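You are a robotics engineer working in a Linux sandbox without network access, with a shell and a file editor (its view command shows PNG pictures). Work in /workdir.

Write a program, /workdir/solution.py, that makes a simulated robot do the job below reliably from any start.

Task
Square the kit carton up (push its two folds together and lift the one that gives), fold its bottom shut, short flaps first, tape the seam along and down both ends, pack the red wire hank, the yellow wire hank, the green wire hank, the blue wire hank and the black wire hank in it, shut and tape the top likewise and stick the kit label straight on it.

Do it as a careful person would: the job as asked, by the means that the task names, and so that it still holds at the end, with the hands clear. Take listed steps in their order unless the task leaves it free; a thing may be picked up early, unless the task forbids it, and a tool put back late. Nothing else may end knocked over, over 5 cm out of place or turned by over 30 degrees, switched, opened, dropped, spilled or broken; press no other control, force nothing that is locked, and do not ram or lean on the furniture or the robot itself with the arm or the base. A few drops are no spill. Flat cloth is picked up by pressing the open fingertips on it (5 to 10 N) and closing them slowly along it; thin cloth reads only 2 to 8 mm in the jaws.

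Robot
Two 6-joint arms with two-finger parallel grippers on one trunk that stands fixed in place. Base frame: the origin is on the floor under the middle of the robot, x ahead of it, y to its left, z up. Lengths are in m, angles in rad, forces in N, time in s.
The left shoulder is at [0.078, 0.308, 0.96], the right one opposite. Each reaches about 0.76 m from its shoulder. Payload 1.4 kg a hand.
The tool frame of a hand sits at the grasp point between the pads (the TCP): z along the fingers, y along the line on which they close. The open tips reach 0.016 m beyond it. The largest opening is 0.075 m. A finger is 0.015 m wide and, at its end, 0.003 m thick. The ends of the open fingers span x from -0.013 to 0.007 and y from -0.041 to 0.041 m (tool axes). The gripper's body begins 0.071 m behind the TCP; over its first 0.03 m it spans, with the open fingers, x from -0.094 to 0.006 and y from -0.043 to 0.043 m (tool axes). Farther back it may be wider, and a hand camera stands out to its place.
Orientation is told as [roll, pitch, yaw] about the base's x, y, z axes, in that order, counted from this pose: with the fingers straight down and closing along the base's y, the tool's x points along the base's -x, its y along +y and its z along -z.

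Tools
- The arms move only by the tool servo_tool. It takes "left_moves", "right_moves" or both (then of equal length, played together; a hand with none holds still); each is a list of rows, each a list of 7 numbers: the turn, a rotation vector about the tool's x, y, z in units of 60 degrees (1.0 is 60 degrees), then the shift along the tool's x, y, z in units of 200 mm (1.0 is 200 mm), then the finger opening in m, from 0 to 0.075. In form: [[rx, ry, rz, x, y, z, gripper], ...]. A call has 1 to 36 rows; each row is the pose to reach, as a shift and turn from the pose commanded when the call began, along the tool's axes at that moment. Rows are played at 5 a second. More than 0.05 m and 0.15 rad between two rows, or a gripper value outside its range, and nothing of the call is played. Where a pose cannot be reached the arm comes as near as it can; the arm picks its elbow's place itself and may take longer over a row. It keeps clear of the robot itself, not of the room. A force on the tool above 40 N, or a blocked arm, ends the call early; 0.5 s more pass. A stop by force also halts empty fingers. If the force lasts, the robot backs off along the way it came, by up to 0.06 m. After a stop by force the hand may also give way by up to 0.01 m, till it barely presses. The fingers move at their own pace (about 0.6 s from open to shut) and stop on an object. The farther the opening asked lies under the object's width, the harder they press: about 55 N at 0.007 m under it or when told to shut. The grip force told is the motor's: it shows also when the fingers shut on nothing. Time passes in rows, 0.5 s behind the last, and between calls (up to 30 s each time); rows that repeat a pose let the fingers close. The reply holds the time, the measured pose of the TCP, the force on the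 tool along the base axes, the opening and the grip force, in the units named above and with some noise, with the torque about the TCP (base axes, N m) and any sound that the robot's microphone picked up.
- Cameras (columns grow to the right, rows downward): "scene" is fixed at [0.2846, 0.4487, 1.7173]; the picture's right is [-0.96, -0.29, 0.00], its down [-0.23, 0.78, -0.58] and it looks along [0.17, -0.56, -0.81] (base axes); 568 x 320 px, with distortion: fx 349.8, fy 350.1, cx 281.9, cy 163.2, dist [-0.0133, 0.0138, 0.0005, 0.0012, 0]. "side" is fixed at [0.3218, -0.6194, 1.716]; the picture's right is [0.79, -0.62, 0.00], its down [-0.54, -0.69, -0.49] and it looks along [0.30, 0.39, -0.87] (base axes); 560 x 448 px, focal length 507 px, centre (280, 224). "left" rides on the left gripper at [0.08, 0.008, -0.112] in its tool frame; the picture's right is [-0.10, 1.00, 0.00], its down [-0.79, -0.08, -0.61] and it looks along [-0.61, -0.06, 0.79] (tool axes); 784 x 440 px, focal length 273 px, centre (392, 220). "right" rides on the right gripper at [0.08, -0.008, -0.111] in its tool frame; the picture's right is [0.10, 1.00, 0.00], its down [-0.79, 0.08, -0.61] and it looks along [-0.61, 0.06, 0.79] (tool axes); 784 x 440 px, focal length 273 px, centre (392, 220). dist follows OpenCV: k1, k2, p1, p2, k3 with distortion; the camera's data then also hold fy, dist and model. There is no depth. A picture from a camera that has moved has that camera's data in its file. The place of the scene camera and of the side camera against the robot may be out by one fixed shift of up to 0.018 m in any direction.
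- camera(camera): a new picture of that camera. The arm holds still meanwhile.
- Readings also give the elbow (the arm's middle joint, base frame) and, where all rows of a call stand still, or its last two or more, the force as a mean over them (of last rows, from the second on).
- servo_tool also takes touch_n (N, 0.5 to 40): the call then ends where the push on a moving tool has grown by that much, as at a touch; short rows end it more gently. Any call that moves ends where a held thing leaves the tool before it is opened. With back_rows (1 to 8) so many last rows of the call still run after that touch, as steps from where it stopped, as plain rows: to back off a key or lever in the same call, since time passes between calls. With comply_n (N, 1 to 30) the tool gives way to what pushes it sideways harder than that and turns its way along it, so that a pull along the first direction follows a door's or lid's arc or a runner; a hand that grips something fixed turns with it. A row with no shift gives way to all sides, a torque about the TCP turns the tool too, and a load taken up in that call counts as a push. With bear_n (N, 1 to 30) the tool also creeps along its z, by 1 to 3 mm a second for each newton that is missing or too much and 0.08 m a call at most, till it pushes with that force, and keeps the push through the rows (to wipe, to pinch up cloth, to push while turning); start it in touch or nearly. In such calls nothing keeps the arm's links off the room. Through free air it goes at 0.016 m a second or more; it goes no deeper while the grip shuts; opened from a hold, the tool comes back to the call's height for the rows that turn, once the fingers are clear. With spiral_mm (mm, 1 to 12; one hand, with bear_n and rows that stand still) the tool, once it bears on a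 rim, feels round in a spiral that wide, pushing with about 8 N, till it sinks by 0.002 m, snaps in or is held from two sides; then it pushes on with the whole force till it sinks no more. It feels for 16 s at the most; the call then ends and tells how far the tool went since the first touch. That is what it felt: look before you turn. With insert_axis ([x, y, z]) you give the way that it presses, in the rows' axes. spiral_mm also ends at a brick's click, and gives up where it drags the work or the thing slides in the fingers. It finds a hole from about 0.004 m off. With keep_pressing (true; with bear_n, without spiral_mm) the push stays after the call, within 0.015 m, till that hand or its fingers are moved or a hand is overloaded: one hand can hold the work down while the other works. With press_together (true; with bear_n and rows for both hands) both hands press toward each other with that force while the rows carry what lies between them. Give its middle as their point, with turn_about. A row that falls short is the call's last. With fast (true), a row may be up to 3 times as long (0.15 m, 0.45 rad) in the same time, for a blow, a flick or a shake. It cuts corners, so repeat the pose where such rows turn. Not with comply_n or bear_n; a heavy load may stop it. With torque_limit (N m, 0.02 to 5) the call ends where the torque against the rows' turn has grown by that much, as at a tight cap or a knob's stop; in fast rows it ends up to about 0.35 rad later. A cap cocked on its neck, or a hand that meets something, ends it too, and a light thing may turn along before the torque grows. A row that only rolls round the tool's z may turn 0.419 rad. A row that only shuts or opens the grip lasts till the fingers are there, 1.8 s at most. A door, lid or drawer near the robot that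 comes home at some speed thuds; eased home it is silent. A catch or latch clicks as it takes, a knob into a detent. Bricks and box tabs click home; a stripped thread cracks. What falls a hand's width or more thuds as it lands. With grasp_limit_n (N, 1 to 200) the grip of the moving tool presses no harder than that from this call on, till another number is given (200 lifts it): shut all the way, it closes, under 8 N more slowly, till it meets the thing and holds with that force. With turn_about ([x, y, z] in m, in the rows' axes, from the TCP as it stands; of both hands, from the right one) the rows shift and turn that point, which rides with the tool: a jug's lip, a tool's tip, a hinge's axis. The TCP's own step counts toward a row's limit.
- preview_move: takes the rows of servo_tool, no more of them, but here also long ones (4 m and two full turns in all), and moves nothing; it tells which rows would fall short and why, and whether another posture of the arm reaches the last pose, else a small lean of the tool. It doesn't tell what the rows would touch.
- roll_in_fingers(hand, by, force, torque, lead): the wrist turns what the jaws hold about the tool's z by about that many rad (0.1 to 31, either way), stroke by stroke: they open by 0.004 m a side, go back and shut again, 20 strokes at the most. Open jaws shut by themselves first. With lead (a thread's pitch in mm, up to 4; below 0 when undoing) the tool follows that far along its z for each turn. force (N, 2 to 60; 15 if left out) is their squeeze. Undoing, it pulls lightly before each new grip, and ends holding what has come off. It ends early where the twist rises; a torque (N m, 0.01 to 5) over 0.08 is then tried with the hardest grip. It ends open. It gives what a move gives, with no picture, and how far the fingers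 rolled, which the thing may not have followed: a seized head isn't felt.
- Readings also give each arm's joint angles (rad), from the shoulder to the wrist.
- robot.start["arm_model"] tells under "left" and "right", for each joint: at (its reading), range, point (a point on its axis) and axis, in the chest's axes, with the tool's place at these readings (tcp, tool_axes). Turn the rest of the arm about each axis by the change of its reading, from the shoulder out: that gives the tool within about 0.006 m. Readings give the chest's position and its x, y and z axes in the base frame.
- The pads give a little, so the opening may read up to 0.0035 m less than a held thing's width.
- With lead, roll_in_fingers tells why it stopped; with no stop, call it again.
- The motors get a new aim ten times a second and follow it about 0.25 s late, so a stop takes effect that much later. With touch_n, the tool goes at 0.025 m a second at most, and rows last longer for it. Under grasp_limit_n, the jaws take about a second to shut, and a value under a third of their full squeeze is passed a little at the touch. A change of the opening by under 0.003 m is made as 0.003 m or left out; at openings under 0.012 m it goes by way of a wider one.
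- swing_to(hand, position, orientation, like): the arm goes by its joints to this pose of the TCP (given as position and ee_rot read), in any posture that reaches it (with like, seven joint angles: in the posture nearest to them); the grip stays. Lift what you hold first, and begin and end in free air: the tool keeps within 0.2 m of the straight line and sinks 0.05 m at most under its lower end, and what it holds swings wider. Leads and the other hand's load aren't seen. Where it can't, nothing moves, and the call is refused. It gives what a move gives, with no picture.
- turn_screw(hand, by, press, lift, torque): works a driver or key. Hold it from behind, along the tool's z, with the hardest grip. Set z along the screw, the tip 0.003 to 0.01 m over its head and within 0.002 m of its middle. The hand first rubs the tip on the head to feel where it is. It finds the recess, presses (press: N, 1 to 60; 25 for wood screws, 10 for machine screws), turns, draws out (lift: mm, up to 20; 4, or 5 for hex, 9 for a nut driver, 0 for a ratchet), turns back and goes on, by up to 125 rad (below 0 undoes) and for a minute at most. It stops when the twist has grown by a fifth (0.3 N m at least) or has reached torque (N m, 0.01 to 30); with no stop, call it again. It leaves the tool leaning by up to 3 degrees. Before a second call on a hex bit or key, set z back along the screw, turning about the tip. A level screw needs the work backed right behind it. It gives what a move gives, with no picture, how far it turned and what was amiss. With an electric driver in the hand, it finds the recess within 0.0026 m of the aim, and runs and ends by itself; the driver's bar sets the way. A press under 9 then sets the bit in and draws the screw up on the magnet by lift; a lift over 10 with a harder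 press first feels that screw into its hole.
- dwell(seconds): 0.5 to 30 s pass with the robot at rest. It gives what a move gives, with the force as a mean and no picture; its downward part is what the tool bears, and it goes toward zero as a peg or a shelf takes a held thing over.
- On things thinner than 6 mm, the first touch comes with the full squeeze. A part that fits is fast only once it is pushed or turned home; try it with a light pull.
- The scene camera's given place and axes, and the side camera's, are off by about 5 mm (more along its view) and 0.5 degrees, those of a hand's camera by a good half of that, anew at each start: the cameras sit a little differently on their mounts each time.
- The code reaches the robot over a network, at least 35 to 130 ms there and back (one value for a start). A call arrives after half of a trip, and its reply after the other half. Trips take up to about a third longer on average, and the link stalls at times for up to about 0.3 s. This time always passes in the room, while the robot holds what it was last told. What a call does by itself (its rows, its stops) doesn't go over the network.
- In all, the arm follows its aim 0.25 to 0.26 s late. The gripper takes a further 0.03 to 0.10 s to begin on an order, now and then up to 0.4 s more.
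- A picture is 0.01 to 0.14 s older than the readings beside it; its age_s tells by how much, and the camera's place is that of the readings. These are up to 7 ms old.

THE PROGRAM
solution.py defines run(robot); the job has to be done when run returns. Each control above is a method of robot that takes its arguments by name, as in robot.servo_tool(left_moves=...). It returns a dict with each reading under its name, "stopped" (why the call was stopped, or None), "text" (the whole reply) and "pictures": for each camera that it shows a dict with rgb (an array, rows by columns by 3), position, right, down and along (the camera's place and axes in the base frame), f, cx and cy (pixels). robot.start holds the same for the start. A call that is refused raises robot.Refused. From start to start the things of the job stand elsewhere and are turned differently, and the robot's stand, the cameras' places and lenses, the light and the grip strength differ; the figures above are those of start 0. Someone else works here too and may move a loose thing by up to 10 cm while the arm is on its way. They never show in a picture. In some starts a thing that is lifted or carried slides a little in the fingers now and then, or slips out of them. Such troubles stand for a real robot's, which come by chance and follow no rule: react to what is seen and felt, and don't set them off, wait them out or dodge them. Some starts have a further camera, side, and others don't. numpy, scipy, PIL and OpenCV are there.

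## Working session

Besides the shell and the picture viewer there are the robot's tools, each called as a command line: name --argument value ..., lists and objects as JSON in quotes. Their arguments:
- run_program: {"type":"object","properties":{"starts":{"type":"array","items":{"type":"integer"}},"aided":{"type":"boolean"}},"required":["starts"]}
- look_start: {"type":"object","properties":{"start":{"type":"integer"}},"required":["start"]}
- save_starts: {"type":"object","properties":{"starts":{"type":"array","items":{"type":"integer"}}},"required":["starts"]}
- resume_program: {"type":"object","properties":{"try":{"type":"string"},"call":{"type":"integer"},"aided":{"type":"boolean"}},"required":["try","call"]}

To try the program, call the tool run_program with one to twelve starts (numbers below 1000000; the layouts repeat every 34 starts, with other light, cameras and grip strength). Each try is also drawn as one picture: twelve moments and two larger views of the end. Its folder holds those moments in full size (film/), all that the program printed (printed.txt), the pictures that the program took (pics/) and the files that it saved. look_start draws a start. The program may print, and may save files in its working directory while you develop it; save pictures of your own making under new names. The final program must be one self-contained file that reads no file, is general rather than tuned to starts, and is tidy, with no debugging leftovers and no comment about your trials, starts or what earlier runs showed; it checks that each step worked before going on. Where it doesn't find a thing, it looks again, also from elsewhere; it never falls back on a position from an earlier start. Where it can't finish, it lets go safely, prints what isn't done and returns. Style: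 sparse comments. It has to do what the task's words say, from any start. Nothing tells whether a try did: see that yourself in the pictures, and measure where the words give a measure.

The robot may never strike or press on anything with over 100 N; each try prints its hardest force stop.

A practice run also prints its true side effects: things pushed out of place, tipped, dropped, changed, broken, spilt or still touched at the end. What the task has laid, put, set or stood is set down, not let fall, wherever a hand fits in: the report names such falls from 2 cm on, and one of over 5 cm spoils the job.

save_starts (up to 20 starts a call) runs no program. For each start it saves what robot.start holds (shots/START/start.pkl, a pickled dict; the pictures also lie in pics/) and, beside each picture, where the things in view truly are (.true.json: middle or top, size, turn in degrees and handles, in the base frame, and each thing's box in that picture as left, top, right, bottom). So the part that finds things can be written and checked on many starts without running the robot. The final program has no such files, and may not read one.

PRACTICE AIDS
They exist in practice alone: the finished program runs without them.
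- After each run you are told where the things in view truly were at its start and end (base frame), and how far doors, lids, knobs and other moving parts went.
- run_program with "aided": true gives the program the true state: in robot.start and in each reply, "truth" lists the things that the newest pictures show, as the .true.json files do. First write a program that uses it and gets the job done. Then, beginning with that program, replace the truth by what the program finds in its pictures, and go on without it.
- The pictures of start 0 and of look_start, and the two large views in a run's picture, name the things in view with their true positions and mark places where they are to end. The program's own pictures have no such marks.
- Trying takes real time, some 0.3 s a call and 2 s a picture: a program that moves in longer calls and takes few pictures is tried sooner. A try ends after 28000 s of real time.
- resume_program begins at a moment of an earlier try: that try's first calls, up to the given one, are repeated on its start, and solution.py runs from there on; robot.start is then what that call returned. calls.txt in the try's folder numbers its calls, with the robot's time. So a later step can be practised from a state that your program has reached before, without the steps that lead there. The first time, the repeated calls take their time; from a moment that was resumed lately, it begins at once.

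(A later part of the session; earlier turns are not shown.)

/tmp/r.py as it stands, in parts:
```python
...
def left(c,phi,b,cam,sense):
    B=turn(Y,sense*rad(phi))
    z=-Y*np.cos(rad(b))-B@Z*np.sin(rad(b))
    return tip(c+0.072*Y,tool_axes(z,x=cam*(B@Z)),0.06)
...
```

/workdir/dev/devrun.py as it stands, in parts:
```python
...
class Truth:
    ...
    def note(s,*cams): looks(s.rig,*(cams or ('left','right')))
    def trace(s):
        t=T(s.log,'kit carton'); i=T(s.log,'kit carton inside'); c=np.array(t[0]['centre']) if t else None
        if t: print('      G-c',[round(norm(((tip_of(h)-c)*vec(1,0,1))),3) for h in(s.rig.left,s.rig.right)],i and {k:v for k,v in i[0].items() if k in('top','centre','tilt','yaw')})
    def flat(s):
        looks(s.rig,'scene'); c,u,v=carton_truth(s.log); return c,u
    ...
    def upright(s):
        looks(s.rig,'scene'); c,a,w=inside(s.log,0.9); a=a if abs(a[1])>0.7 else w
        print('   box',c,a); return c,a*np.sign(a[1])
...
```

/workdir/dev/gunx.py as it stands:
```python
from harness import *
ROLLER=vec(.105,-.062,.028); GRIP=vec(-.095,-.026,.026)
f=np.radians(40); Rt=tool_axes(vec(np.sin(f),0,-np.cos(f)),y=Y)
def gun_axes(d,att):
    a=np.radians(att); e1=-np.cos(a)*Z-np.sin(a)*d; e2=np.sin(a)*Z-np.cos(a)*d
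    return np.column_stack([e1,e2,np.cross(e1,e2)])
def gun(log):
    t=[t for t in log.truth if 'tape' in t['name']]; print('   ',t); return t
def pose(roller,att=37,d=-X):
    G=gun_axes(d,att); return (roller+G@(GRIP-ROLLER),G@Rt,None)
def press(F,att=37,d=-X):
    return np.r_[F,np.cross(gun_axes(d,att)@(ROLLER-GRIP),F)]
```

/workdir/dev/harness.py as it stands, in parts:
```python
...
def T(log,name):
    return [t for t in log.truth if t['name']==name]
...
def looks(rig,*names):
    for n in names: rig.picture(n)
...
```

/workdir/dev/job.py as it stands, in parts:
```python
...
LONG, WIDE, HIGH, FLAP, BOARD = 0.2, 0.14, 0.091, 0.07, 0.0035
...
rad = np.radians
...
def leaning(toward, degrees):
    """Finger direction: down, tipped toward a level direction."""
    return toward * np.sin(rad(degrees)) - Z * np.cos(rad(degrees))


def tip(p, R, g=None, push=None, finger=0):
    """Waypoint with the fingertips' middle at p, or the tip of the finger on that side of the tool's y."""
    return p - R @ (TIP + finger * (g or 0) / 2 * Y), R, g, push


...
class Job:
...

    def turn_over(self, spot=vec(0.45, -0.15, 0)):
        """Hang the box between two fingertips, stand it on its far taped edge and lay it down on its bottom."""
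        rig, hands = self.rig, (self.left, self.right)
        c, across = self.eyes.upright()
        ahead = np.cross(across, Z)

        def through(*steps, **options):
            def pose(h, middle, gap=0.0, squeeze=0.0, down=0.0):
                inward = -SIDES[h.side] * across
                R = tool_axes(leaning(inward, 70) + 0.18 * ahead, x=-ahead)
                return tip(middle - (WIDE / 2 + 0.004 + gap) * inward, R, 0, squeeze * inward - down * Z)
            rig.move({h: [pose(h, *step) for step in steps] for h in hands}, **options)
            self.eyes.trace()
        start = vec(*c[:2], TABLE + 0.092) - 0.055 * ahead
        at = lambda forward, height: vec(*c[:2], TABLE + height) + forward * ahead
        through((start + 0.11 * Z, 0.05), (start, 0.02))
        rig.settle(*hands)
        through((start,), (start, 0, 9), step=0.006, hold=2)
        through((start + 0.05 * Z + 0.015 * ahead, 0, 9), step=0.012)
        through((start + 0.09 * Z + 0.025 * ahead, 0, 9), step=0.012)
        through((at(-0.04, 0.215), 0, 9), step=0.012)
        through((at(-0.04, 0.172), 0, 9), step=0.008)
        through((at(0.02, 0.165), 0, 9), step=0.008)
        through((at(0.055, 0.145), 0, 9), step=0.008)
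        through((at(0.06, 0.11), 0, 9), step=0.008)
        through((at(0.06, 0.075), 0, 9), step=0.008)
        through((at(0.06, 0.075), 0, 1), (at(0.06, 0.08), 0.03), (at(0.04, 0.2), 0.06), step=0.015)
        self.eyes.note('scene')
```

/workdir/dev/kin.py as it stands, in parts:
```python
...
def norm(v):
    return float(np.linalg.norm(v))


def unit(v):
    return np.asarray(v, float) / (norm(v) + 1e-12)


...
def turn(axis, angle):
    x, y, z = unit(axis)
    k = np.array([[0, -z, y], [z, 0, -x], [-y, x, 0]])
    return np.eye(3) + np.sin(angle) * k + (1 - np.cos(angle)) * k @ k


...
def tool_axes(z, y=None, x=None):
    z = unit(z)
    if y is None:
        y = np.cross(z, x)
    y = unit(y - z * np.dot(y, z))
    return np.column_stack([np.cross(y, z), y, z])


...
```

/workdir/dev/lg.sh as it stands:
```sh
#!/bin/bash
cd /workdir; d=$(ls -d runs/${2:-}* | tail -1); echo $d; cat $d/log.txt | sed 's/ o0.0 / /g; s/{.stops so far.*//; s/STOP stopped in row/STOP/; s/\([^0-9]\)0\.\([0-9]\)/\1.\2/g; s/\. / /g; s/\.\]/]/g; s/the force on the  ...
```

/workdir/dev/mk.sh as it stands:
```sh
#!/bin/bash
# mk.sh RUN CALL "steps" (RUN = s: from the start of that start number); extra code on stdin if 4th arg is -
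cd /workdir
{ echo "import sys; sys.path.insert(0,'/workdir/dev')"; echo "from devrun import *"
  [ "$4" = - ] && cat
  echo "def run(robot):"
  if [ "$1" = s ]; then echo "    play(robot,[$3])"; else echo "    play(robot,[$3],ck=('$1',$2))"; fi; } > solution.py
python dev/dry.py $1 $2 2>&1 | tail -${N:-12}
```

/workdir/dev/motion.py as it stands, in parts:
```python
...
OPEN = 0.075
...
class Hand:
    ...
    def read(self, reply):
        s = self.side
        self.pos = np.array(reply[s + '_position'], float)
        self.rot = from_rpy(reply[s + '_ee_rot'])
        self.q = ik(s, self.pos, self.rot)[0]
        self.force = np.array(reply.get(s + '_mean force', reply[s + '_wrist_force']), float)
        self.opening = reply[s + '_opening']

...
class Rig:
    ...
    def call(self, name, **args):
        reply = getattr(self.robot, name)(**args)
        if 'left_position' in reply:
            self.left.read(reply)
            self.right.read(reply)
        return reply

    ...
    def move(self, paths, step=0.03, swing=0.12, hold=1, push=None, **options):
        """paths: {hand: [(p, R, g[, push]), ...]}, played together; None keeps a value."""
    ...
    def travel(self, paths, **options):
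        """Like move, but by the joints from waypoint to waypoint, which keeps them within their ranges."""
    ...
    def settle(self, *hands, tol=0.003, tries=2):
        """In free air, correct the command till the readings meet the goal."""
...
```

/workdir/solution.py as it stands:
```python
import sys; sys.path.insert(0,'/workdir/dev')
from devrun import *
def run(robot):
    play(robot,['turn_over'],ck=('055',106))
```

resume_program --try "runs/055_start20" --call 106 --aided true

```text
start 20: the program ran to its end; ended at 217 s after 16 calls; force stops 0; side effects: none; picture: runs/059_start20/film.png
truly, at the start (base frame, m): kit carton middle [0.497, -0.132, 0.742], turned -83.0 degrees; wire hank middle [0.654, -0.028, 0.753], turned -131.0 degrees; kit carton inside top [0.458, -0.137, 0.813], turned -83.0 degrees; wire hank middle [0.385, 0.316, 0.753], turned -86.0 degrees; wire hank middle [0.45, 0.219, 0.753], turned 1.0 degrees; wire hank middle [0.305, -0.012, 0.753], turned -104.0 degrees; wire hank middle [0.444, 0.095, 0.753], turned 32.0 degrees; kit label middle [0.598, 0.134, 0.815], turned -96.0 degrees; kit carton left bottom flap middle [0.416, -0.112, 0.748], turned to 0.0 degrees (shut 90.0, open 0.0); kit carton front bottom flap middle [0.416, -0.142, 0.742], turned to 0.0 degrees (shut 90.0, open 0.0); kit carton back bottom flap middle [0.434, -0.281, 0.751], turned to 0.0 degrees (shut 90.0, open 0.0); kit carton left wall middle [0.493, -0.102, 0.748], turned to 2.0 degrees (shut 90.0, open 0.0); kit carton right bottom flap middle [0.442, -0.31, 0.744], turned to -0.0 degrees (shut 90.0, open 0.0); kit carton back wall middle [0.515, -0.27, 0.751], turned to 178.0 degrees (shut 90.0, open 0.0); kit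 carton right wall middle [0.518, -0.3, 0.744], turned to 2.0 degrees (shut 90.0, open 0.0); kit carton left top flap middle [0.57, -0.092, 0.748], turned to 0.0 degrees (shut 90.0, open 0.0)
truly, at the end (base frame, m): kit carton middle [0.459, -0.019, 0.856], turned -180.0 degrees; wire hank middle [0.654, -0.028, 0.753], turned -131.0 degrees; kit carton inside top [0.459, -0.091, 0.896], turned -180.0 degrees; wire hank middle [0.385, 0.316, 0.753], turned -86.0 degrees; wire hank middle [0.45, 0.219, 0.753], turned 1.0 degrees; wire hank middle [0.305, -0.012, 0.753], turned -104.0 degrees; wire hank middle [0.444, 0.095, 0.753], turned 32.0 degrees; kit label middle [0.598, 0.134, 0.815], turned -96.0 degrees; kit carton front bottom flap middle [0.459, -0.055, 0.902], turned to 90.3 degrees (shut 90.0, open 0.0); kit carton left bottom flap middle [0.529, -0.092, 0.898], turned to 90.0 degrees (shut 90.0, open 0.0); kit carton back wall middle [0.466, -0.162, 0.856], turned to 87.4 degrees (shut 90.0, open 0.0); kit carton right bottom flap middle [0.396, -0.089, 0.898], turned to 90.0 degrees (shut 90.0, open 0.0); kit carton back bottom flap middle [0.466, -0.127, 0.902], turned to 90.2 degrees (shut 90.0, open 0.0); kit carton left wall middle [0.565, -0.09, 0.856], turned to 92.6 degrees (shut 90.0, open 0.0); kit carton front top flap middle [0.459, -0.02, 0.775], turned to 1.6 degrees (shut 90.0, open 0.0); kit carton right wall middle [0.361, -0.091, 0.856], turned to 92.6 degrees (shut 90.0, open 0.0)
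truly, parts that move: kit carton left bottom flap turns from 90 (shut) to 0 (open) degrees: 0 at the start, 0 to 90 on the way, 90 at the end; kit carton front bottom flap turns from 90 (shut) to 0 (open) degrees: 0 at the start, 0 to 90.3 on the way, 90.3 at the end; kit carton back bottom flap turns from 90 (shut) to 0 (open) degrees: 0 at the start, 0 to 90.2 on the way, 90.2 at the end; kit carton left wall turns from 90 (shut) to 0 (open) degrees: 2 at the start, 2 to 92.6 on the way, 92.6 at the end; kit carton right bottom flap turns from 90 (shut) to 0 (open) degrees: -0 at the start, -0 to 90 on the way, 90 at the end; kit carton back wall turns from 90 (shut) to 0 (open) degrees: 178 at the start, 87.4 to 178 on the way, 87.4 at the end; kit carton right wall turns from 90 (shut) to 0 (open) degrees: 2 at the start, 2 to 92.6 on the way, 92.6 at the end; kit carton left top flap turns from 90 (shut) to 0 (open) degrees: 0 at the start, 0 to 0 on the way, 0 at the end
```

```bash
cd /workdir; dev/lg.sh 200
```

```text
runs/059_start20
== turn_over
#107 cam scene (1.1s)
   box [ .438 -.123  .9  ] [-.017  1     0   ]
#108 t192.7  L[.377 -.016 .837][-1.23 -.06 .18] F[-4 4 6] e[2 -1 0][0 0 0] R[.37 -.218 .835][1.23 -.05 -.16] F[-1 -2 4] e[-9 14 -3][0 0 0]
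      C[.437, -.051, .856] yaw-179.0 tilt90 FBF=90 FTF=2 KBF=90 KTF=1 RBF=90 RW=93
      G-c [.059, .067] {'top': [.438, -.123, .896], 'yaw': -179.0}
#109 t193.6 swing_to R[.383 -.231 .842][1.23 -.09 -.16] F[-5 7 4] o.0
#110 t194.6  R[.376 -.232 .838][1.23 -.05 -.14] F[-6 8 3] e[-4 1 0][0 1 1]
#111 t195.7  R[.378 -.232 .835][1.22 -.05 -.15] F[5 -4 -5] e[-1 0 -2][0 0 0]
#112 t197.7  L[.378 -.039 .84 ][-1.24 -.07 .18] F[-5 11 5] e[2 -3 3][0 -1 0] R[.376 -.209 .835][1.24 -.04 -.15] F[6 -13 -6] e[-3 3 -3][1 1 0]
      C[.438, -.051, .856] yaw180.0 tilt90 FBF=90 FTF=1 KBF=90 KTF=1 RBF=90 RW=93
      G-c [.058, .063] {'top': [.437, -.123, .896], 'yaw': 180.0}
#113 t199.6  L[.39 -.039 .888][-1.24 -.07 .17] F[-2 6 -6] e[-1 -3 1][0 -1 -1] R[.394 -.21 .888][1.24 -.05 -.15] F[-1 -6 -6] e[0 2 1][1 1 0]
      C[.438, -.052, .856] yaw-180.0 tilt90 FBF=90 FTF=1 KBF=90 KTF=1 LBF=90 RBF=90 RW=93
      G-c [.05, .047] {'top': [.438, -.123, .897], 'yaw': -180.0}
#114 t201.2  L[.397 -.049 .94 ][-1.27 -.1 .15] F[-1 0 -6] e[-4 -13 13][-2 -3 -2] R[.396 -.193 .935][1.28 -0 -.12] F[1 -1 -5] e[-7 19 8][4 3 2]
      C[.436, -.055, .856] yaw-178.0 tilt90 FBF=90 FTF=1 KBF=90 KTF=1 LBF=90 RBF=90 RW=93
      G-c [.086, .082] {'top': [.438, -.127, .896], 'yaw': -178.0}
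#115 t202.6  L[.385 -.051 .973][-1.27 -.09 .15] F[5 -1 -4] e[-6 -15 13][-2 -2 -2] R[.388 -.195 .968][1.28 -.02 -.13] F[0 2 -5] e[-6 17 7][4 2 2]
      G-c [.122, .116] {'top': [.438, -.127, .896], 'yaw': -178.0}
#116 t204.7  L[.383 -.051 .927][-1.26 -.08 .15] F[1 1 5] e[-8 -15 10][-2 -1 -2] R[.386 -.196 .926][1.28 -.03 -.12] F[1 0 4] e[-8 16 9][3 1 2]
      G-c [.082, .079] {'top': [.438, -.127, .896], 'yaw': -178.0}
#117 t207.2  L[.439 -.055 .92 ][-1.26 -.09 .13] F[-9 2 2] e[-11 -21 10][-2 -2 -3] R[.446 -.19 .92 ][1.28 -.01 -.12] F[-10 6 1] e[-8 21 10][4 2 2]
      C[.436, -.055, .856] yaw-178.0 tilt90 FBF=90 FTF=1 KBF=90 LBF=90 LW=93 RBF=90 RW=93
      G-c [.06, .061] {'top': [.438, -.127, .896], 'yaw': -178.0}
#118 t209.2  L[.47 -.06 .916][-1.3 -.1 .1] F[-10 4 5] e[-15 -26 25][-4 -3 -5] R[.483 -.187 .908][1.31 -.03 -.12] F[-10 4 4] e[-6 24 18][5 1 2]
      C[.453, -.058, .856] yaw-178.0 tilt90 FBF=90 FTF=1 KBF=90 KTF=1 LBF=90 LW=93 RBF=90
      G-c [.06, .059] {'top': [.455, -.129, .896], 'yaw': -178.0}
#119 t211.1  L[.474 -.061 .912][-1.37 -.16 .04] F[-10 6 12] e[-17 -27 57][-8 -7 -9] R[.488 -.185 .904][1.4 -.01 -.12] F[-10 0 11] e[-6 25 49][10 1 2]
      C[.455, -.058, .856] yaw-177.0 tilt90 FBF=90 FTF=1 KBF=90 KTF=0 LBF=90 LW=93 RBF=90
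      G-c [.058, .059] {'top': [.458, -.13, .896], 'yaw': -177.0}
#120 t212.9  L[.473 -.063 .909][-1.44 -.2 -0 ] F[-11 8 18] e[-17 -29 89][-11 -9 -12] R[.489 -.185 .903][1.52 .01 -.12] F[-4 -4 18] e[-4 25 83][17 2 2]
      C[.455, -.059, .856] yaw-177.0 tilt90 FBF=90 FTF=1 KBF=90 KTF=0 LBF=90 LW=93 RBF=90
      G-c [.056, .061] {'top': [.46, -.131, .896], 'yaw': -177.0}
#121 t216.4  L[.468 .025 .945][-1.23 -.06 .18] F[6 -3 -4] e[-2 -1 0][0 0 0] R[.474 -.272 .943][1.23 -.06 -.15] F[1 1 -5] e[0 -1 -2][0 0 0]
      C[.459, -.019, .856] yaw-180.0 tilt90 FBF=90 FTF=2 KBF=90 LBF=90 LW=93 RBF=90 RW=93
      G-c [.086, .084] {'top': [.459, -.091, .896], 'yaw': -180.0}
#122 cam scene (.9s)
CHECKPOINT 122
```

```bash
cd /workdir; dev/mk.sh 055 106 "test" - <<'E'
def test(job):
    rig,hands=job.rig,(job.left,job.right); log=rig.robot
    import io,contextlib
    for lean,ah,mode,g,F in((58,.3,'x',0,7),(70,.18,'x',0,7),(58,0,'x',0,7),(45,.2,'x',0,7),(58,.3,'x',0,13),(70,.18,'x',0,14),(58,.3,'x',0.012,7),(70,.18,'x',0.012,7),(58,.5,'x',0,7)):
      with contextlib.redirect_stdout(io.StringIO()):
        c,across=job.eyes.upright(); ahead=np.cross(across,Z)
        def pose(h,m,gap=0.,sq=0.):
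            inward=-SIDES[h.side]*across
            R=tool_axes(leaning(inward,lean)+ah*ahead,x=-ahead)
            return tip(m-(WIDE/2+0.004+gap+g/2*np.cos(rad(lean)))*inward,R,g,sq*inward)
        th=lambda *st,**k:rig.move({h:[pose(h,*s) for s in st] for h in hands},**k)
        m=vec(*c[:2],TABLE+0.11)
        if job.left.p[2]>0.9: th((m+0.11*Z,0.05))
        th((m,0.015)); rig.settle(*hands); th((m,),(m,0,F),step=0.006,hold=2)
        hz=lambda:(round(T(log,'kit carton')[0]['centre'][2]-0.856,3),[round(h.pos[2]-z0[i],3) for i,h in enumerate(hands)],[round(h.force[1]) for h in hands])
        z0=[h.pos[2] for h in hands]
        th((m+0.025*Z,0,F),step=0.008); a=hz(); rig.call('dwell',seconds=2); b=hz()
        th((m,0,F),step=0.008); th((m,0,0),(m,0.015),step=0.01)
      print(lean,ah,g,F,str((a,b)).replace('np.float64',''))
E
```

```text
dry run ok
```

resume_program --try "runs/055_start20" --call 106 --aided true

```text
start 20: the program ran to its end; ended at 295 s after 69 calls; force stops 0; side effects: none; picture: runs/060_start20/film.png
truly, at the start (base frame, m): kit carton middle [0.497, -0.132, 0.742], turned -83.0 degrees; wire hank middle [0.654, -0.028, 0.753], turned -131.0 degrees; kit carton inside top [0.458, -0.137, 0.813], turned -83.0 degrees; wire hank middle [0.385, 0.316, 0.753], turned -86.0 degrees; wire hank middle [0.45, 0.219, 0.753], turned 1.0 degrees; wire hank middle [0.305, -0.012, 0.753], turned -104.0 degrees; wire hank middle [0.444, 0.095, 0.753], turned 32.0 degrees; kit label middle [0.598, 0.134, 0.815], turned -96.0 degrees; kit carton left bottom flap middle [0.416, -0.112, 0.748], turned to 0.0 degrees (shut 90.0, open 0.0); kit carton front bottom flap middle [0.416, -0.142, 0.742], turned to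 0.0 degrees (shut 90.0, open 0.0); kit carton back bottom flap middle [0.434, -0.281, 0.751], turned to 0.0 degrees (shut 90.0, open 0.0); kit carton left wall middle [0.493, -0.102, 0.748], turned to 2.0 degrees (shut 90.0, open 0.0); kit carton right bottom flap middle [0.442, -0.31, 0.744], turned to -0.0 degrees (shut 90.0, open 0.0); kit carton back wall middle [0.515, -0.27, 0.751], turned to 178.0 degrees (shut 90.0, open 0.0); kit carton right wall middle [0.518, -0.3, 0.744], turned to 2.0 degrees (shut 90.0, open 0.0); kit carton left top flap middle [0.57, -0.092, 0.748], turned to 0.0 degrees (shut 90.0, open 0.0)
truly, at the end (base frame, m): kit carton middle [0.432, -0.034, 0.856], turned 174.0 degrees; wire hank middle [0.654, -0.028, 0.753], turned -131.0 degrees; kit carton inside top [0.424, -0.105, 0.896], turned 174.0 degrees; wire hank middle [0.385, 0.316, 0.753], turned -86.0 degrees; wire hank middle [0.45, 0.219, 0.753], turned 1.0 degrees; wire hank middle [0.3, -0.006, 0.753], turned -97.0 degrees; wire hank middle [0.444, 0.095, 0.753], turned 32.0 degrees; kit label middle [0.598, 0.134, 0.815], turned -96.0 degrees; kit carton back wall middle [0.423, -0.177, 0.856], turned to 87.4 degrees (shut 90.0, open 0.0); kit carton front top flap middle [0.432, -0.034, 0.775], turned to 0.8 degrees (shut 90.0, open 0.0); kit carton back bottom flap middle [0.427, -0.142, 0.902], turned to 89.7 degrees (shut 90.0, open 0.0); kit carton front bottom flap middle [0.428, -0.069, 0.902], turned to 90.1 degrees (shut 90.0, open 0.0); kit carton back top flap middle [0.423, -0.177, 0.775], turned to 0.5 degrees (shut 90.0, open 0.0); kit carton right bottom flap middle [0.362, -0.097, 0.898], turned to 89.8 degrees (shut 90.0, open 0.0); kit carton right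 wall middle [0.326, -0.095, 0.856], turned to 92.6 degrees (shut 90.0, open 0.0); kit carton left bottom flap middle [0.493, -0.114, 0.898], turned to 89.8 degrees (shut 90.0, open 0.0)
truly, parts that move: kit carton left bottom flap turns from 90 (shut) to 0 (open) degrees: 0 at the start, 0 to 90 on the way, 89.8 at the end; kit carton front bottom flap turns from 90 (shut) to 0 (open) degrees: 0 at the start, 0 to 90.3 on the way, 90.1 at the end; kit carton back bottom flap turns from 90 (shut) to 0 (open) degrees: 0 at the start, 0 to 90.2 on the way, 89.7 at the end; kit carton left wall turns from 90 (shut) to 0 (open) degrees: 2 at the start, 2 to 2 on the way, 2 at the end; kit carton right bottom flap turns from 90 (shut) to 0 (open) degrees: -0 at the start, -0 to 90 on the way, 89.8 at the end; kit carton back wall turns from 90 (shut) to 0 (open) degrees: 178 at the start, 87.4 to 178 on the way, 87.4 at the end; kit carton right wall turns from 90 (shut) to 0 (open) degrees: 2 at the start, 2 to 92.6 on the way, 92.6 at the end; kit carton left top flap turns from 90 (shut) to 0 (open) degrees: 0 at the start, 0 to 0 on the way, 0 at the end
```

```bash
cd /workdir; dev/lg.sh 200
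```

```text
runs/060_start20
== <function test at 0x7f3ae5e3e840>
58 .3 0 7 ((.017, [(.02), (.028)], [6, -5]), (.017, [(.02), (.029)], [6, -5]))
70 .18 0 7 ((.0, [(.024), (.026)], [5, -6]), (.0, [(.024), (.027)], [6, -6]))
58 0 0 7 ((.001, [(.021), (.028)], [6, -6]), (.001, [(.021), (.028)], [5, -6]))
45 .2 0 7 ((.016, [(.019), (.025)], [5, -5]), (.016, [(.019), (.026)], [6, -6]))
58 .3 0 13 ((.01, [(.012), (.027)], [11, -9]), (.01, [(.012), (.027)], [11, -10]))
70 .18 0 14 ((.0, [(.021), (.028)], [11, -9]), (.0, [(.021), (.028)], [11, -9]))
58 .3 .012 7 ((.014, [(.017), (.025)], [5, -5]), (.014, [(.017), (.025)], [6, -6]))
70 .18 .012 7 ((.0, [(.021), (.026)], [6, -4]), (.0, [(.021), (.026)], [6, -4]))
58 .5 0 7 ((.014, [(.017), (.025)], [7, -5]), (.014, [(.017), (.025)], [6, -5]))
CHECKPOINT 175
```

```bash
cd /workdir; sed -i 's/R = tool_axes(leaning(inward, 70) + 0.18 \* ahead, x=-ahead)/R = tool_axes(leaning(inward, 44) + 0.35 * ahead, x=-ahead)/' dev/job.py; dev/mk.sh 055 106 "'turn_over'"
```

```text
dry run ok
```

resume_program --try "runs/055_start20" --call 106 --aided true

```text
start 20: the program ran to its end; ended at 215 s after 15 calls; force stops 0; side effects: none; picture: runs/061_start20/film.png
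truly, at the start (base frame, m): kit carton middle [0.497, -0.132, 0.742], turned -83.0 degrees; wire hank middle [0.654, -0.028, 0.753], turned -131.0 degrees; kit carton inside top [0.458, -0.137, 0.813], turned -83.0 degrees; wire hank middle [0.385, 0.316, 0.753], turned -86.0 degrees; wire hank middle [0.45, 0.219, 0.753], turned 1.0 degrees; wire hank middle [0.305, -0.012, 0.753], turned -104.0 degrees; wire hank middle [0.444, 0.095, 0.753], turned 32.0 degrees; kit label middle [0.598, 0.134, 0.815], turned -96.0 degrees; kit carton left bottom flap middle [0.416, -0.112, 0.748], turned to 0.0 degrees (shut 90.0, open 0.0); kit carton front bottom flap middle [0.416, -0.142, 0.742], turned to 0.0 degrees (shut 90.0, open 0.0); kit carton back bottom flap middle [0.434, -0.281, 0.751], turned to 0.0 degrees (shut 90.0, open 0.0); kit carton left wall middle [0.493, -0.102, 0.748], turned to 2.0 degrees (shut 90.0, open 0.0); kit carton right bottom flap middle [0.442, -0.31, 0.744], turned to -0.0 degrees (shut 90.0, open 0.0); kit carton back wall middle [0.515, -0.27, 0.751], turned to 178.0 degrees (shut 90.0, open 0.0); kit carton right wall middle [0.518, -0.3, 0.744], turned to 2.0 degrees (shut 90.0, open 0.0); kit carton left top flap middle [0.57, -0.092, 0.748], turned to 0.0 degrees (shut 90.0, open 0.0)
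truly, at the end (base frame, m): kit carton middle [0.518, -0.049, 0.844], turned 90.0 degrees; wire hank middle [0.654, -0.028, 0.753], turned -131.0 degrees; kit carton inside top [0.557, -0.121, 0.847], turned 90.0 degrees; wire hank middle [0.385, 0.316, 0.753], turned -86.0 degrees; wire hank middle [0.45, 0.219, 0.753], turned 1.0 degrees; wire hank middle [0.305, -0.012, 0.753], turned -104.0 degrees; wire hank middle [0.444, 0.095, 0.753], turned 32.0 degrees; kit label middle [0.598, 0.134, 0.815], turned -96.0 degrees; kit carton front top flap middle [0.436, -0.05, 0.844], turned to 1.0 degrees (shut 90.0, open 0.0); kit carton back top flap middle [0.436, -0.192, 0.843], turned to 1.0 degrees (shut 90.0, open 0.0); kit carton back wall middle [0.517, -0.193, 0.843], turned to 87.4 degrees (shut 90.0, open 0.0); kit carton right top flap middle [0.44, -0.116, 0.945], turned to -0.0 degrees (shut 90.0, open 0.0); kit carton right wall middle [0.517, -0.117, 0.945], turned to 92.6 degrees (shut 90.0, open 0.0); kit carton right bottom flap middle [0.559, -0.117, 0.91], turned to 89.9 degrees (shut 90.0, open 0.0); kit carton front bottom flap middle [0.563, -0.085, 0.845], turned to 90.3 degrees (shut 90.0, open 0.0); kit carton back bottom flap middle [0.563, -0.158, 0.842], turned to 90.1 degrees (shut 90.0, open 0.0)
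truly, parts that move: kit carton left bottom flap turns from 90 (shut) to 0 (open) degrees: 0 at the start, 0 to 90 on the way, 89.9 at the end; kit carton front bottom flap turns from 90 (shut) to 0 (open) degrees: 0 at the start, 0 to 90.3 on the way, 90.3 at the end; kit carton back bottom flap turns from 90 (shut) to 0 (open) degrees: 0 at the start, 0 to 90.2 on the way, 90.1 at the end; kit carton left wall turns from 90 (shut) to 0 (open) degrees: 2 at the start, 2 to 92.6 on the way, 92.6 at the end; kit carton right bottom flap turns from 90 (shut) to 0 (open) degrees: -0 at the start, -0 to 90 on the way, 89.9 at the end; kit carton back wall turns from 90 (shut) to 0 (open) degrees: 178 at the start, 87.4 to 178 on the way, 87.4 at the end; kit carton right wall turns from 90 (shut) to 0 (open) degrees: 2 at the start, 2 to 92.6 on the way, 92.6 at the end; kit carton left top flap turns from 90 (shut) to 0 (open) degrees: 0 at the start, 0 to 0 on the way, 0 at the end
```

```bash
cd /workdir; dev/lg.sh 200
```

```text
runs/061_start20
== turn_over
#107 cam scene (1.2s)
   box [ .438 -.123  .9  ] [-.017  1     0   ]
#108 t192.1  L[.371 -.018 .837][-.78 -.23 .26] F[1 2 5] e[-2 2 -5][0 1 0] R[.368 -.214 .839][.79 -.22 -.22] F[-1 -3 4] e[-9 14 -4][0 1 0]
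      C[.437, -.051, .856] yaw-179.0 tilt90 FBF=90 FTF=2 KBF=90 KTF=1 RBF=90 RW=93
      G-c [.065, .068] {'top': [.438, -.123, .896], 'yaw': -179.0}
#109 t193.0 swing_to R[.378 -.227 .843][.79 -.26 -.23] F[-6 4 1] o.0
#110 t194.0  L[.375 -.02 .842][-.8 -.24 .26] F[-0 1 -5] e[2 0 0][0 0 0]
#111 t196.2  L[.374 -.044 .845][-.81 -.24 .26] F[-6 13 2] e[1 -4 3][-1 0 0] R[.374 -.204 .843][.8 -.23 -.22] F[6 -11 -0] e[-2 3 1][0 0 0]
      C[.438, -.049, .856] yaw-180.0 tilt90 FBF=90 FTF=2 KBF=90 KTF=1 RBF=90 RW=93
      G-c [.059, .06] {'top': [.438, -.121, .896], 'yaw': -180.0}
#112 t198.1  L[.386 -.044 .89 ][-.8 -.24 .24] F[-2 5 -7] e[-3 -4 -2][0 0 -1] R[.391 -.204 .893][.8 -.23 -.22] F[0 -9 -6] e[0 4 0][0 0 0]
      C[.454, -.047, .88] yaw-179.0 tilt88 FBF=90 FTF=1 KBF=90 KTF=1 RBF=90 RW=93
      G-c [.06, .055] {'top': [.468, -.117, .921], 'yaw': -179.0}
#113 t199.7  L[.394 -.043 .927][-.79 -.24 .24] F[-1 5 -8] e[-5 -4 -5][0 0 -1] R[.402 -.203 .935][.81 -.24 -.22] F[0 -8 -5] e[1 4 3][1 0 0]
      C[.462, -.048, .892] yaw179.0 tilt85 FBF=90 FTF=1 KBF=90 KTF=1 RBF=90 RW=93
      G-c [.065, .062] {'top': [.489, -.116, .929], 'yaw': 179.0}
#114 t201.2  L[.385 -.042 .958][-.78 -.23 .25] F[1 8 -8] e[-4 -2 -7][1 1 0] R[.39 -.203 .966][.8 -.23 -.22] F[0 -5 -4] e[-1 5 1][1 1 0]
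      C[.396, -.057, .866] yaw18.0 tilt83 FBF=90 FTF=1 KBF=90 KTF=1 LBF=90 RBF=90 RW=93
      G-c [.082, .09] []
#115 t203.2  L[.387 -.045 .928][-.81 -.25 .26] F[-1 10 7] e[-1 -5 6][-1 0 0] R[.391 -.206 .928][.81 -.24 -.23] F[-0 -9 8] e[-1 2 6][1 0 0]
      C[.422, -.055, .843] yaw87.0 tilt87 FBF=90 FTF=1 KBF=90 KTF=1 LBF=90 RBF=90 RW=93
      G-c [.08, .079] []
#116 t205.7  L[.448 -.046 .926][-.83 -.25 .24] F[-12 13 1] e[-1 -7 11][-2 -1 -1] R[.454 -.206 .925][.82 -.25 -.23] F[-11 -8 2] e[3 0 10][1 -1 0]
      C[.483, -.056, .843] yaw89.0 tilt87 FBF=90 FTF=1 KBF=90 KTF=1 RBF=90 RW=93
      G-c [.079, .075] {'top': [.521, -.128, .847], 'yaw': 89.0}
#117 t207.7  L[.486 -.046 .911][-.85 -.26 .25] F[-12 14 3] e[3 -8 16][-3 -2 -1] R[.488 -.206 .904][.82 -.25 -.23] F[-12 -9 3] e[2 0 9][1 -1 0]
      C[.516, -.056, .843] yaw87.0 tilt87 FBF=90 FTF=1 KBF=90 KTF=1 RBF=90 RW=93
      G-c [.062, .055] {'top': [.553, -.129, .847], 'yaw': 87.0}
#118 t209.6  L[.49 -.046 .873][-.84 -.25 .24] F[1 8 7] e[2 -8 12][-2 -1 -1] R[.493 -.205 .868][.81 -.24 -.23] F[1 -11 7] e[2 1 8][1 0 -1]
      C[.518, -.053, .843] yaw89.0 tilt87 FBF=90 FTF=1 KBF=90 KTF=1 RBF=90 RW=93
      G-c [.028, .022] {'top': [.556, -.126, .847], 'yaw': 89.0}
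#119 t211.4  L[.491 -.045 .838][-.84 -.25 .24] F[1 7 6] e[2 -7 13][-2 -1 -2] R[.495 -.204 .832][.81 -.24 -.24] F[0 -10 7] e[4 2 7][1 0 -1]
      C[.518, -.05, .843] yaw90.0 tilt87 FBF=90 FTF=1 KBF=90 KTF=1 LBF=90 LW=93 RBF=90
      G-c [.024, .025] {'top': [.557, -.122, .847], 'yaw': 90.0}
#120 t214.9  L[.468 .021 .951][-.8 -.25 .26] F[-1 -3 -5] e[0 -1 1][0 0 0] R[.472 -.266 .95 ][.8 -.24 -.22] F[1 2 -5] e[0 1 -1][0 0 0]
      C[.518, -.049, .844] yaw90.0 tilt87 FBF=90 FTF=1 KBF=90 KTF=1 RBF=90 RW=93
      G-c [.106, .103] {'top': [.557, -.121, .847], 'yaw': 90.0}
#121 cam scene (1.3s)
CHECKPOINT 121
```

```bash
cd /workdir; python - <<'E'
s=open('dev/job.py').read()
i=s.index("    def turn_over(")
s=s[:i]+'''    def tip_over(self, x=0.445):
        """Hang the box between two fingertips, so that it swings onto its far end wall, and set it down."""
        rig, hands = self.rig, (self.left, self.right)
        c, across = self.eyes.upright()
        ahead = np.cross(across, Z)

        def through(*steps, **options):
            def pose(h, middle, gap=0.0, squeeze=0.0):
                inward = -SIDES[h.side] * across
                R = tool_axes(leaning(inward, 40) + 0.35 * ahead, x=-ahead)
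                return tip(middle - (WIDE / 2 + 0.004 + gap) * inward, R, 0, squeeze * inward)
            rig.move({h: [pose(h, *step) for step in steps] for h in hands}, **options)
            self.eyes.trace()
        start = vec(*c[:2], TABLE + 0.1) - 0.05 * ahead
        end = vec(x, c[1], TABLE + 0.16)
        through((start + 0.11 * Z, 0.05), (start, 0.02))
        rig.settle(*hands)
        through((start,), (start, 0, 13), step=0.006, hold=2)
        through((start + 0.05 * Z + 0.015 * ahead, 0, 13), step=0.012)
        through((end + 0.04 * Z, 0, 13), step=0.012)
        through((end, 0, 13), step=0.008)
        through((end, 0, 1), (end, 0.025), (end + 0.09 * Z, 0.06), step=0.015)

    def set_upright(self, spot=vec(0.44, -0.15, 0)):
        """Take the box that lies on its end wall by the upper flap and stand it on its bottom."""
        rig, L, R = self.rig, self.left, self.right
        c, v = self.eyes.on_end()
        u = np.cross(v, Z)
        level = tool_axes(v * np.cos(rad(25)) - u * np.sin(rad(25)), x=u)
        pitch = lambda a: turn(u, -rad(a)) @ level
        grip = vec(*c[:2], TABLE + 0.205) + 0.01 * u - 0.097 * v
        back = -pitch(25)[:, 2]
        rig.travel({L: [(vec(0.33, 0.25, 1.02), DOWN, OPEN)], R: [(grip + 0.05 * back + 0.06 * u + 0.04 * Z, pitch(40), 0.05)]})
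        rig.move({R: [(grip + 0.05 * back, pitch(25), 0.05)]})
        rig.settle(R)
        rig.move({R: [(grip, None, None)]})
        rig.move({R: [(None, None, 0)]}, hold=4)
        self.eyes.note('scene')
        top = spot + vec(0, -0.102, TABLE + 0.147)
        hang = turn(Z, -np.arctan2(v[1], v[0]) - np.pi / 2) @ pitch(90)
        rig.move({R: [(grip + 0.05 * Z + 0.03 * v, pitch(45), 0), (grip + 0.04 * Z + 0.08 * v, pitch(80), 0)]})
        self.eyes.note('scene')
        rig.move({R: [(top + 0.08 * Z, hang, 0)]})
        self.eyes.note('scene')
        rig.move({R: [(top, hang, 0)]}, step=0.01)
        rig.move({R: [(None, None, 0.04)]}, hold=3)
        rig.move({R: [(top + 0.06 * Z, hang, 0.04)]})
        self.eyes.note('scene')
'''
open('dev/job.py','w').write(s)
s=open('dev/devrun.py').read()
s=s.replace("    def flat(s):","""    def on_end(s):
        looks(s.rig,'scene'); a=[vec(*T(s.log,'kit carton '+n)[0]['centre']) for n in('right wall','right top flap')] if T(s.log,'kit carton right top flap') else [vec(.47,-.12,0),vec(.4,-.12,0)]
        print('   on end',a); return a[0],unit((a[0]-a[1])*vec(1,1,0))
    def flat(s):""",1)
open('dev/devrun.py','w').write(s)
E
dev/mk.sh 055 106 "'tip_over','set_upright'"
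```

```text
  File "/workdir/dev/job.py", line 254, in set_upright
    rig.travel({L: [(vec(0.33, 0.25, 1.02), DOWN, OPEN)], R: [(grip + 0.05 * back + 0.06 * u + 0.04 * Z, pitch(40), 0.05)]})
    ~~~~~~~~~~^^^^^^^^^^^^^^^^^^^^^^^^^^^^^^^^^^^^^^^^^^^^^^^^^^^^^^^^^^^^^^^^^^^^^^^^^^^^^^^^^^^^^^^^^^^^^^^^^^^^^^^^^^^^^^
  File "/workdir/dev/motion.py", line 156, in travel
    return self.move(dense, step=0.045, swing=0.14, **options)
           ~~~~~~~~~^^^^^^^^^^^^^^^^^^^^^^^^^^^^^^^^^^^^^^^^^^
  File "/workdir/dev/dry.py", line 42, in move
    return old(self,paths,**k)
  File "/workdir/dev/motion.py", line 129, in move
    raise Failed(f'the {h.side} hand cannot reach {poses[h][worst + 1][0].round(3)} {v[worst][0].round(2)}')
motion.Failed: the right hand cannot reach [ 0.376 -0.101  1.151] [ 0.56  0.84  2.08 -2.92 -0.   -0.  ]
6 line 254 gap 0.214 {'l': 0.04, 'r': -1.38}
```

```bash
cd /workdir; cat > /tmp/a.py <<'E'
import sys; sys.path.insert(0,'/workdir/dev')
from devrun import *
from geo import *
v=X;u=-Y
for side in SIDES:
 for sgn in(1,-1):
  for x in(0.33,0.37,0.42):
   for yaw in(0,25,45,60):
    out=[]
    for a in(10,25,40,55,70,90):
        k=-SIDES[side]
        level=tool_axes(v*np.cos(rad(yaw))-k*u*np.sin(rad(yaw)),x=sgn*u); R=turn(u,-rad(a))@level
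        out.append(round(ik(side,vec(x,-0.13,0.945),R)[1],2))
    if side=='right' or x==0.37: print(side,sgn,x,yaw,str(out).replace('np.float64',''))
E
python /tmp/a.py
```

```text
left 1 0.37 0 [(0.06), (-0.31), (-0.45), (-0.49), (-0.47), (-0.4)]
left 1 0.37 25 [(0.3), (0.06), (-0.12), (-0.25), (-0.32), (-0.36)]
left 1 0.37 45 [(0.35), (0.16), (-0.02), (-0.17), (-0.29), (-0.42)]
left 1 0.37 60 [(0.35), (0.17), (-0.01), (-0.18), (-0.34), (-0.55)]
left -1 0.37 0 [(0.31), (0.5), (0.24), (-0.01), (-0.26), (-0.6)]
left -1 0.37 25 [(0.71), (0.88), (1.01), (0.72), (0.43), (0.04)]
left -1 0.37 45 [(0.48), (0.87), (1.06), (1.23), (0.95), (0.59)]
left -1 0.37 60 [(0.37), (0.66), (0.91), (1.04), (1.08), (0.87)]
right 1 0.33 0 [(0.28), (0.47), (0.68), (0.89), (0.66), (0.32)]
right 1 0.33 25 [(0.0), (0.17), (0.39), (0.62), (0.85), (0.56)]
right 1 0.33 45 [(-0.1), (0.05), (0.26), (0.47), (0.69), (0.73)]
right 1 0.33 60 [(-0.07), (0.04), (0.22), (0.41), (0.59), (0.51)]
right 1 0.37 0 [(0.35), (0.52), (0.74), (0.97), (0.67), (0.27)]
right 1 0.37 25 [(0.1), (0.26), (0.47), (0.72), (0.93), (0.52)]
right 1 0.37 45 [(0.03), (0.16), (0.36), (0.59), (0.82), (0.68)]
right 1 0.37 60 [(0.08), (0.18), (0.34), (0.54), (0.57), (0.51)]
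right 1 0.42 0 [(0.47), (0.63), (0.85), (1.0), (0.65), (0.18)]
right 1 0.42 25 [(0.25), (0.39), (0.61), (0.87), (0.91), (0.44)]
right 1 0.42 45 [(0.2), (0.33), (0.52), (0.76), (0.81), (0.6)]
right 1 0.42 60 [(0.19), (0.36), (0.52), (0.6), (0.56), (0.5)]
right -1 0.33 0 [(-0.02), (0.07), (-0.03), (-0.04), (-0.02), (0.05)]
right -1 0.33 25 [(-0.09), (0.06), (0.26), (0.24), (0.23), (0.25)]
right -1 0.33 45 [(0.03), (0.12), (0.27), (0.38), (0.38), (0.38)]
right -1 0.33 60 [(0.11), (0.24), (0.34), (0.46), (0.46), (0.46)]
right -1 0.37 0 [(0.08), (0.17), (0.07), (0.04), (0.05), (0.1)]
right -1 0.37 25 [(0.05), (0.18), (0.31), (0.28), (0.27), (0.28)]
right -1 0.37 45 [(0.15), (0.27), (0.41), (0.4), (0.39), (0.39)]
right -1 0.37 60 [(0.2), (0.4), (0.47), (0.47), (0.46), (0.46)]
right -1 0.42 0 [(0.23), (0.24), (0.15), (0.12), (0.12), (0.15)]
right -1 0.42 25 [(0.23), (0.36), (0.34), (0.31), (0.3), (0.31)]
right -1 0.42 45 [(0.25), (0.45), (0.43), (0.41), (0.41), (0.41)]
right -1 0.42 60 [(0.32), (0.48), (0.47), (0.47), (0.47), (0.47)]
```

```bash
cd /workdir; python - <<'E'
s=open('dev/devrun.py').read()
s=s.replace("        print('   on end',a)","        if norm((a[0]-a[1])[:2])<0.03: a=[vec(.47,-.12,0),vec(.4,-.12,0)]\n        print('   on end',a)")
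open('dev/devrun.py','w').write(s)
s=open('dev/job.py').read()
i=s.index("    def set_upright(")
s=s[:i]+s[i:].replace("rad(25)","rad(10)")
open('dev/job.py','w').write(s)
E
dev/mk.sh 055 106 "'tip_over','set_upright'"
```

```text
6 line 254 gap 0.213 {'l': 0.04, 'r': 0.49}
dry run ok
```

resume_program --try "runs/055_start20" --call 106 --aided true

```text
start 20: the program ran to its end; ended at 230 s after 24 calls; force stops 0; side effects: none; picture: runs/062_start20/film.png
truly, at the start (base frame, m): kit carton middle [0.497, -0.132, 0.742], turned -83.0 degrees; wire hank middle [0.654, -0.028, 0.753], turned -131.0 degrees; kit carton inside top [0.458, -0.137, 0.813], turned -83.0 degrees; wire hank middle [0.385, 0.316, 0.753], turned -86.0 degrees; wire hank middle [0.45, 0.219, 0.753], turned 1.0 degrees; wire hank middle [0.305, -0.012, 0.753], turned -104.0 degrees; wire hank middle [0.444, 0.095, 0.753], turned 32.0 degrees; kit label middle [0.598, 0.134, 0.815], turned -96.0 degrees; kit carton left bottom flap middle [0.416, -0.112, 0.748], turned to 0.0 degrees (shut 90.0, open 0.0); kit carton front bottom flap middle [0.416, -0.142, 0.742], turned to 0.0 degrees (shut 90.0, open 0.0); kit carton back bottom flap middle [0.434, -0.281, 0.751], turned to 0.0 degrees (shut 90.0, open 0.0); kit carton left wall middle [0.493, -0.102, 0.748], turned to 2.0 degrees (shut 90.0, open 0.0); kit carton right bottom flap middle [0.442, -0.31, 0.744], turned to -0.0 degrees (shut 90.0, open 0.0); kit carton back wall middle [0.515, -0.27, 0.751], turned to 178.0 degrees (shut 90.0, open 0.0); kit carton right wall middle [0.518, -0.3, 0.744], turned to 2.0 degrees (shut 90.0, open 0.0); kit carton left top flap middle [0.57, -0.092,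 0.748], turned to 0.0 degrees (shut 90.0, open 0.0)
truly, at the end (base frame, m): kit carton middle [0.672, -0.059, 0.806], turned 2.0 degrees; wire hank middle [0.653, -0.037, 0.76], turned -125.0 degrees; kit carton inside top [0.674, -0.125, 0.757], turned 2.0 degrees; wire hank middle [0.385, 0.316, 0.753], turned -86.0 degrees; wire hank middle [0.45, 0.219, 0.753], turned 1.0 degrees; wire hank middle [0.305, -0.012, 0.753], turned -104.0 degrees; wire hank middle [0.444, 0.095, 0.753], turned 32.0 degrees; kit label middle [0.598, 0.134, 0.815], turned -96.0 degrees; kit carton left top flap middle [0.57, -0.144, 0.873], turned to 1.0 degrees (shut 90.0, open 0.0); kit carton left wall middle [0.569, -0.133, 0.796], turned to 92.6 degrees (shut 90.0, open 0.0); kit carton back top flap middle [0.67, -0.212, 0.867], turned to 0.3 degrees (shut 90.0, open 0.0); kit carton left bottom flap middle [0.605, -0.128, 0.755], turned to 90.0 degrees (shut 90.0, open 0.0); kit carton back wall middle [0.67, -0.201, 0.787], turned to 87.4 degrees (shut 90.0, open 0.0); kit carton front top flap middle [0.672, -0.071, 0.886], turned to 1.3 degrees (shut 90.0, open 0.0); kit carton back bottom flap middle [0.669, -0.16, 0.746], turned to 90.2 degrees (shut 90.0, open 0.0); red tape gun middle [0.463, -0.528, 0.769], turned 6.0 degrees
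truly, parts that move: kit carton left bottom flap turns from 90 (shut) to 0 (open) degrees: 0 at the start, 0 to 90 on the way, 90 at the end; kit carton front bottom flap turns from 90 (shut) to 0 (open) degrees: 0 at the start, 0 to 90.3 on the way, 90.3 at the end; kit carton back bottom flap turns from 90 (shut) to 0 (open) degrees: 0 at the start, 0 to 90.2 on the way, 90.2 at the end; kit carton left wall turns from 90 (shut) to 0 (open) degrees: 2 at the start, 2 to 92.6 on the way, 92.6 at the end; kit carton right bottom flap turns from 90 (shut) to 0 (open) degrees: -0 at the start, -0 to 90 on the way, 90 at the end; kit carton back wall turns from 90 (shut) to 0 (open) degrees: 178 at the start, 87.4 to 178 on the way, 87.4 at the end; kit carton right wall turns from 90 (shut) to 0 (open) degrees: 2 at the start, 2 to 92.6 on the way, 92.6 at the end; kit carton left top flap turns from 90 (shut) to 0 (open) degrees: 0 at the start, 0 to 1 on the way, 1 at the end
```

```bash
cd /workdir; dev/lg.sh 200; python dev/sheet.py 062 3 0.7
```

```text
runs/062_start20
== tip_over
#107 cam scene (1.2s)
   box [ .438 -.123  .9  ] [-.017  1     0   ]
#108 t192.1  L[.377 -.019 .846][-.71 -.24 .24] F[1 1 5] e[-2 2 -5][0 1 0] R[.373 -.214 .847][.72 -.24 -.2 ] F[0 -3 4] e[-9 13 -4][0 1 0]
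      C[.437, -.051, .856] yaw-179.0 tilt90 FBF=90 FTF=2 KBF=90 KTF=1 RBF=90 RW=93
      G-c [.057, .06] {'top': [.438, -.123, .896], 'yaw': -179.0}
#109 t193.0 swing_to R[.381 -.226 .851][.72 -.26 -.22] F[-7 3 0] o.0
#110 t194.0  L[.378 -.02 .847][-.72 -.25 .24] F[7 -3 -2] e[0 1 -4][0 0 0]
#111 t195.0  L[.38 -.021 .851][-.72 -.26 .24] F[1 1 -7] e[2 0 1][0 0 0]
#112 t197.3  L[.377 -.046 .854][-.74 -.25 .24] F[-7 16 2] e[-2 -5 3][-1 0 0] R[.38 -.203 .853][.73 -.25 -.2 ] F[5 -12 -0] e[-2 4 2][0 0 0]
      C[.437, -.049, .856] yaw180.0 tilt90 FBF=90 FTF=1 KBF=90 KTF=1 RBF=90 RW=93
      G-c [.054, .051] {'top': [.437, -.121, .896], 'yaw': 180.0}
#113 t199.1  L[.378 -.049 .893][-.72 -.22 .2 ] F[-3 7 -7] e[-15 -8 -8][0 2 -2] R[.403 -.203 .906][.74 -.28 -.2 ] F[1 -10 -4] e[7 4 5][1 -2 0]
      C[.44, -.043, .877] yaw-173.0 tilt84 FBF=90 FTF=1 KBF=90 KTF=1 RBF=90 RW=93
      G-c [.054, .034] {'top': [.461, -.108, .923], 'yaw': -173.0}
#114 t201.2  L[.419 -.049 .94 ][-.72 -.21 .19] F[-12 16 -5] e[-16 -9 -11][0 3 -3] R[.446 -.201 .957][.75 -.29 -.21] F[-8 -9 -0] e[7 5 6][1 -2 0]
      C[.475, -.05, .888] yaw177.0 tilt81 FBF=90 FTF=1 KBF=90 KTF=1 RBF=90 RW=93
      G-c [.063, .063] {'top': [.516, -.113, .923], 'yaw': 177.0}
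#115 t203.0  L[.431 -.057 .934][-.81 -.27 .2 ] F[-1 10 9] e[-5 -17 23][-4 -2 -3] R[.47 -.208 .937][.77 -.41 -.23] F[2 -14 9] e[31 -2 26][0 -9 -1]
      C[.485, -.052, .885] yaw-171.0 tilt88 FBF=90 FTF=3 KBF=90 KTF=1 RBF=90 RW=93
      G-c [.06, .043] {'top': [.533, -.114, .909], 'yaw': -171.0}
#116 t206.1  L[.434 .019 1.001][-.73 -.26 .24] F[-0 -1 -5] e[0 -1 1][0 0 0] R[.44 -.266 .998][.73 -.25 -.21] F[-6 5 -5] e[1 0 -3][0 0 0]
      C[.672, -.059, .806] yaw2.0 tilt98 FTF=1 LBF=90 LTF=1 LW=93
      G-c [.294, .288] {'top': [.674, -.125, .757], 'yaw': 2.0}
CHECKPOINT 116
== set_upright
#117 cam scene (1.3s)
   on end [array([ .47, -.12,  0  ]), array([ .4 , -.12,  0  ])]
#118 t211.1  L[.333 .25 1.02 ][0 -0 -0] F[1 -1 -4] o.0747 e[3 0 0][0 0 0] R[.329 -.198 1.007][-.88 -.12 1.7 ] F[5 3 4] o.0502 e[1 1 1][0 0 0]
      C[.672, -.059, .806] yaw2.0 tilt98 FTF=1 KBF=90 LBF=90 LTF=1 LW=93
#119 t212.6  R[.328 -.139 .964][-1.13 -.07 1.73] F[1 0 4] o.0502 e[-1 0 -2][-1 1 0]
      C[.672, -.059, .806] yaw2.0 tilt98 FBF=90 FTF=1 KBF=90 LBF=90 LTF=1 LW=93
#120 t213.8  R[.373 -.13 .945][-1.14 -.07 1.73] F[-8 -4 1] o.0502 e[0 0 0][0 0 0]
#121 t216.0  R[.374 -.128 .946][-1.14 -.08 1.74] F[-6 -4 1] e[1 2 1][0 0 0]
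#122 cam scene (1.1s)
#123 t219.0  R[.455 -.13 .983][-.18 -.17 1.6 ] F[-12 -5 -6] e[2 0 -2][0 0 0]
#124 cam scene (1.1s)
#125 t223.0  R[.441 -.253 .966][-0 -.17 0 ] F[11 2 2] e[1 -1 -1][0 0 0]
      C[.672, -.059, .806] yaw2.0 tilt98 FTF=1 KBF=90 LBF=90 LTF=1 LW=93
#126 cam scene (1.3s)
#127 t225.6  R[.44 -.253 .887][-0 -.17 -.01] F[-0 2 3] e[0 -1 0][0 0 0]
#128 t228.0  R[.44 -.252 .887][0 -.17 -0 ] F[2 0 1] o.04 e[0 0 0][0 0 0]
#129 t229.4  R[.443 -.252 .951][-0 -.19 -.01] F[-0 0 -4] o.04 e[3 0 4][0 -1 0]
#130 cam scene (1.1s)
CHECKPOINT 130
/workdir/runs/062_start20 6
```

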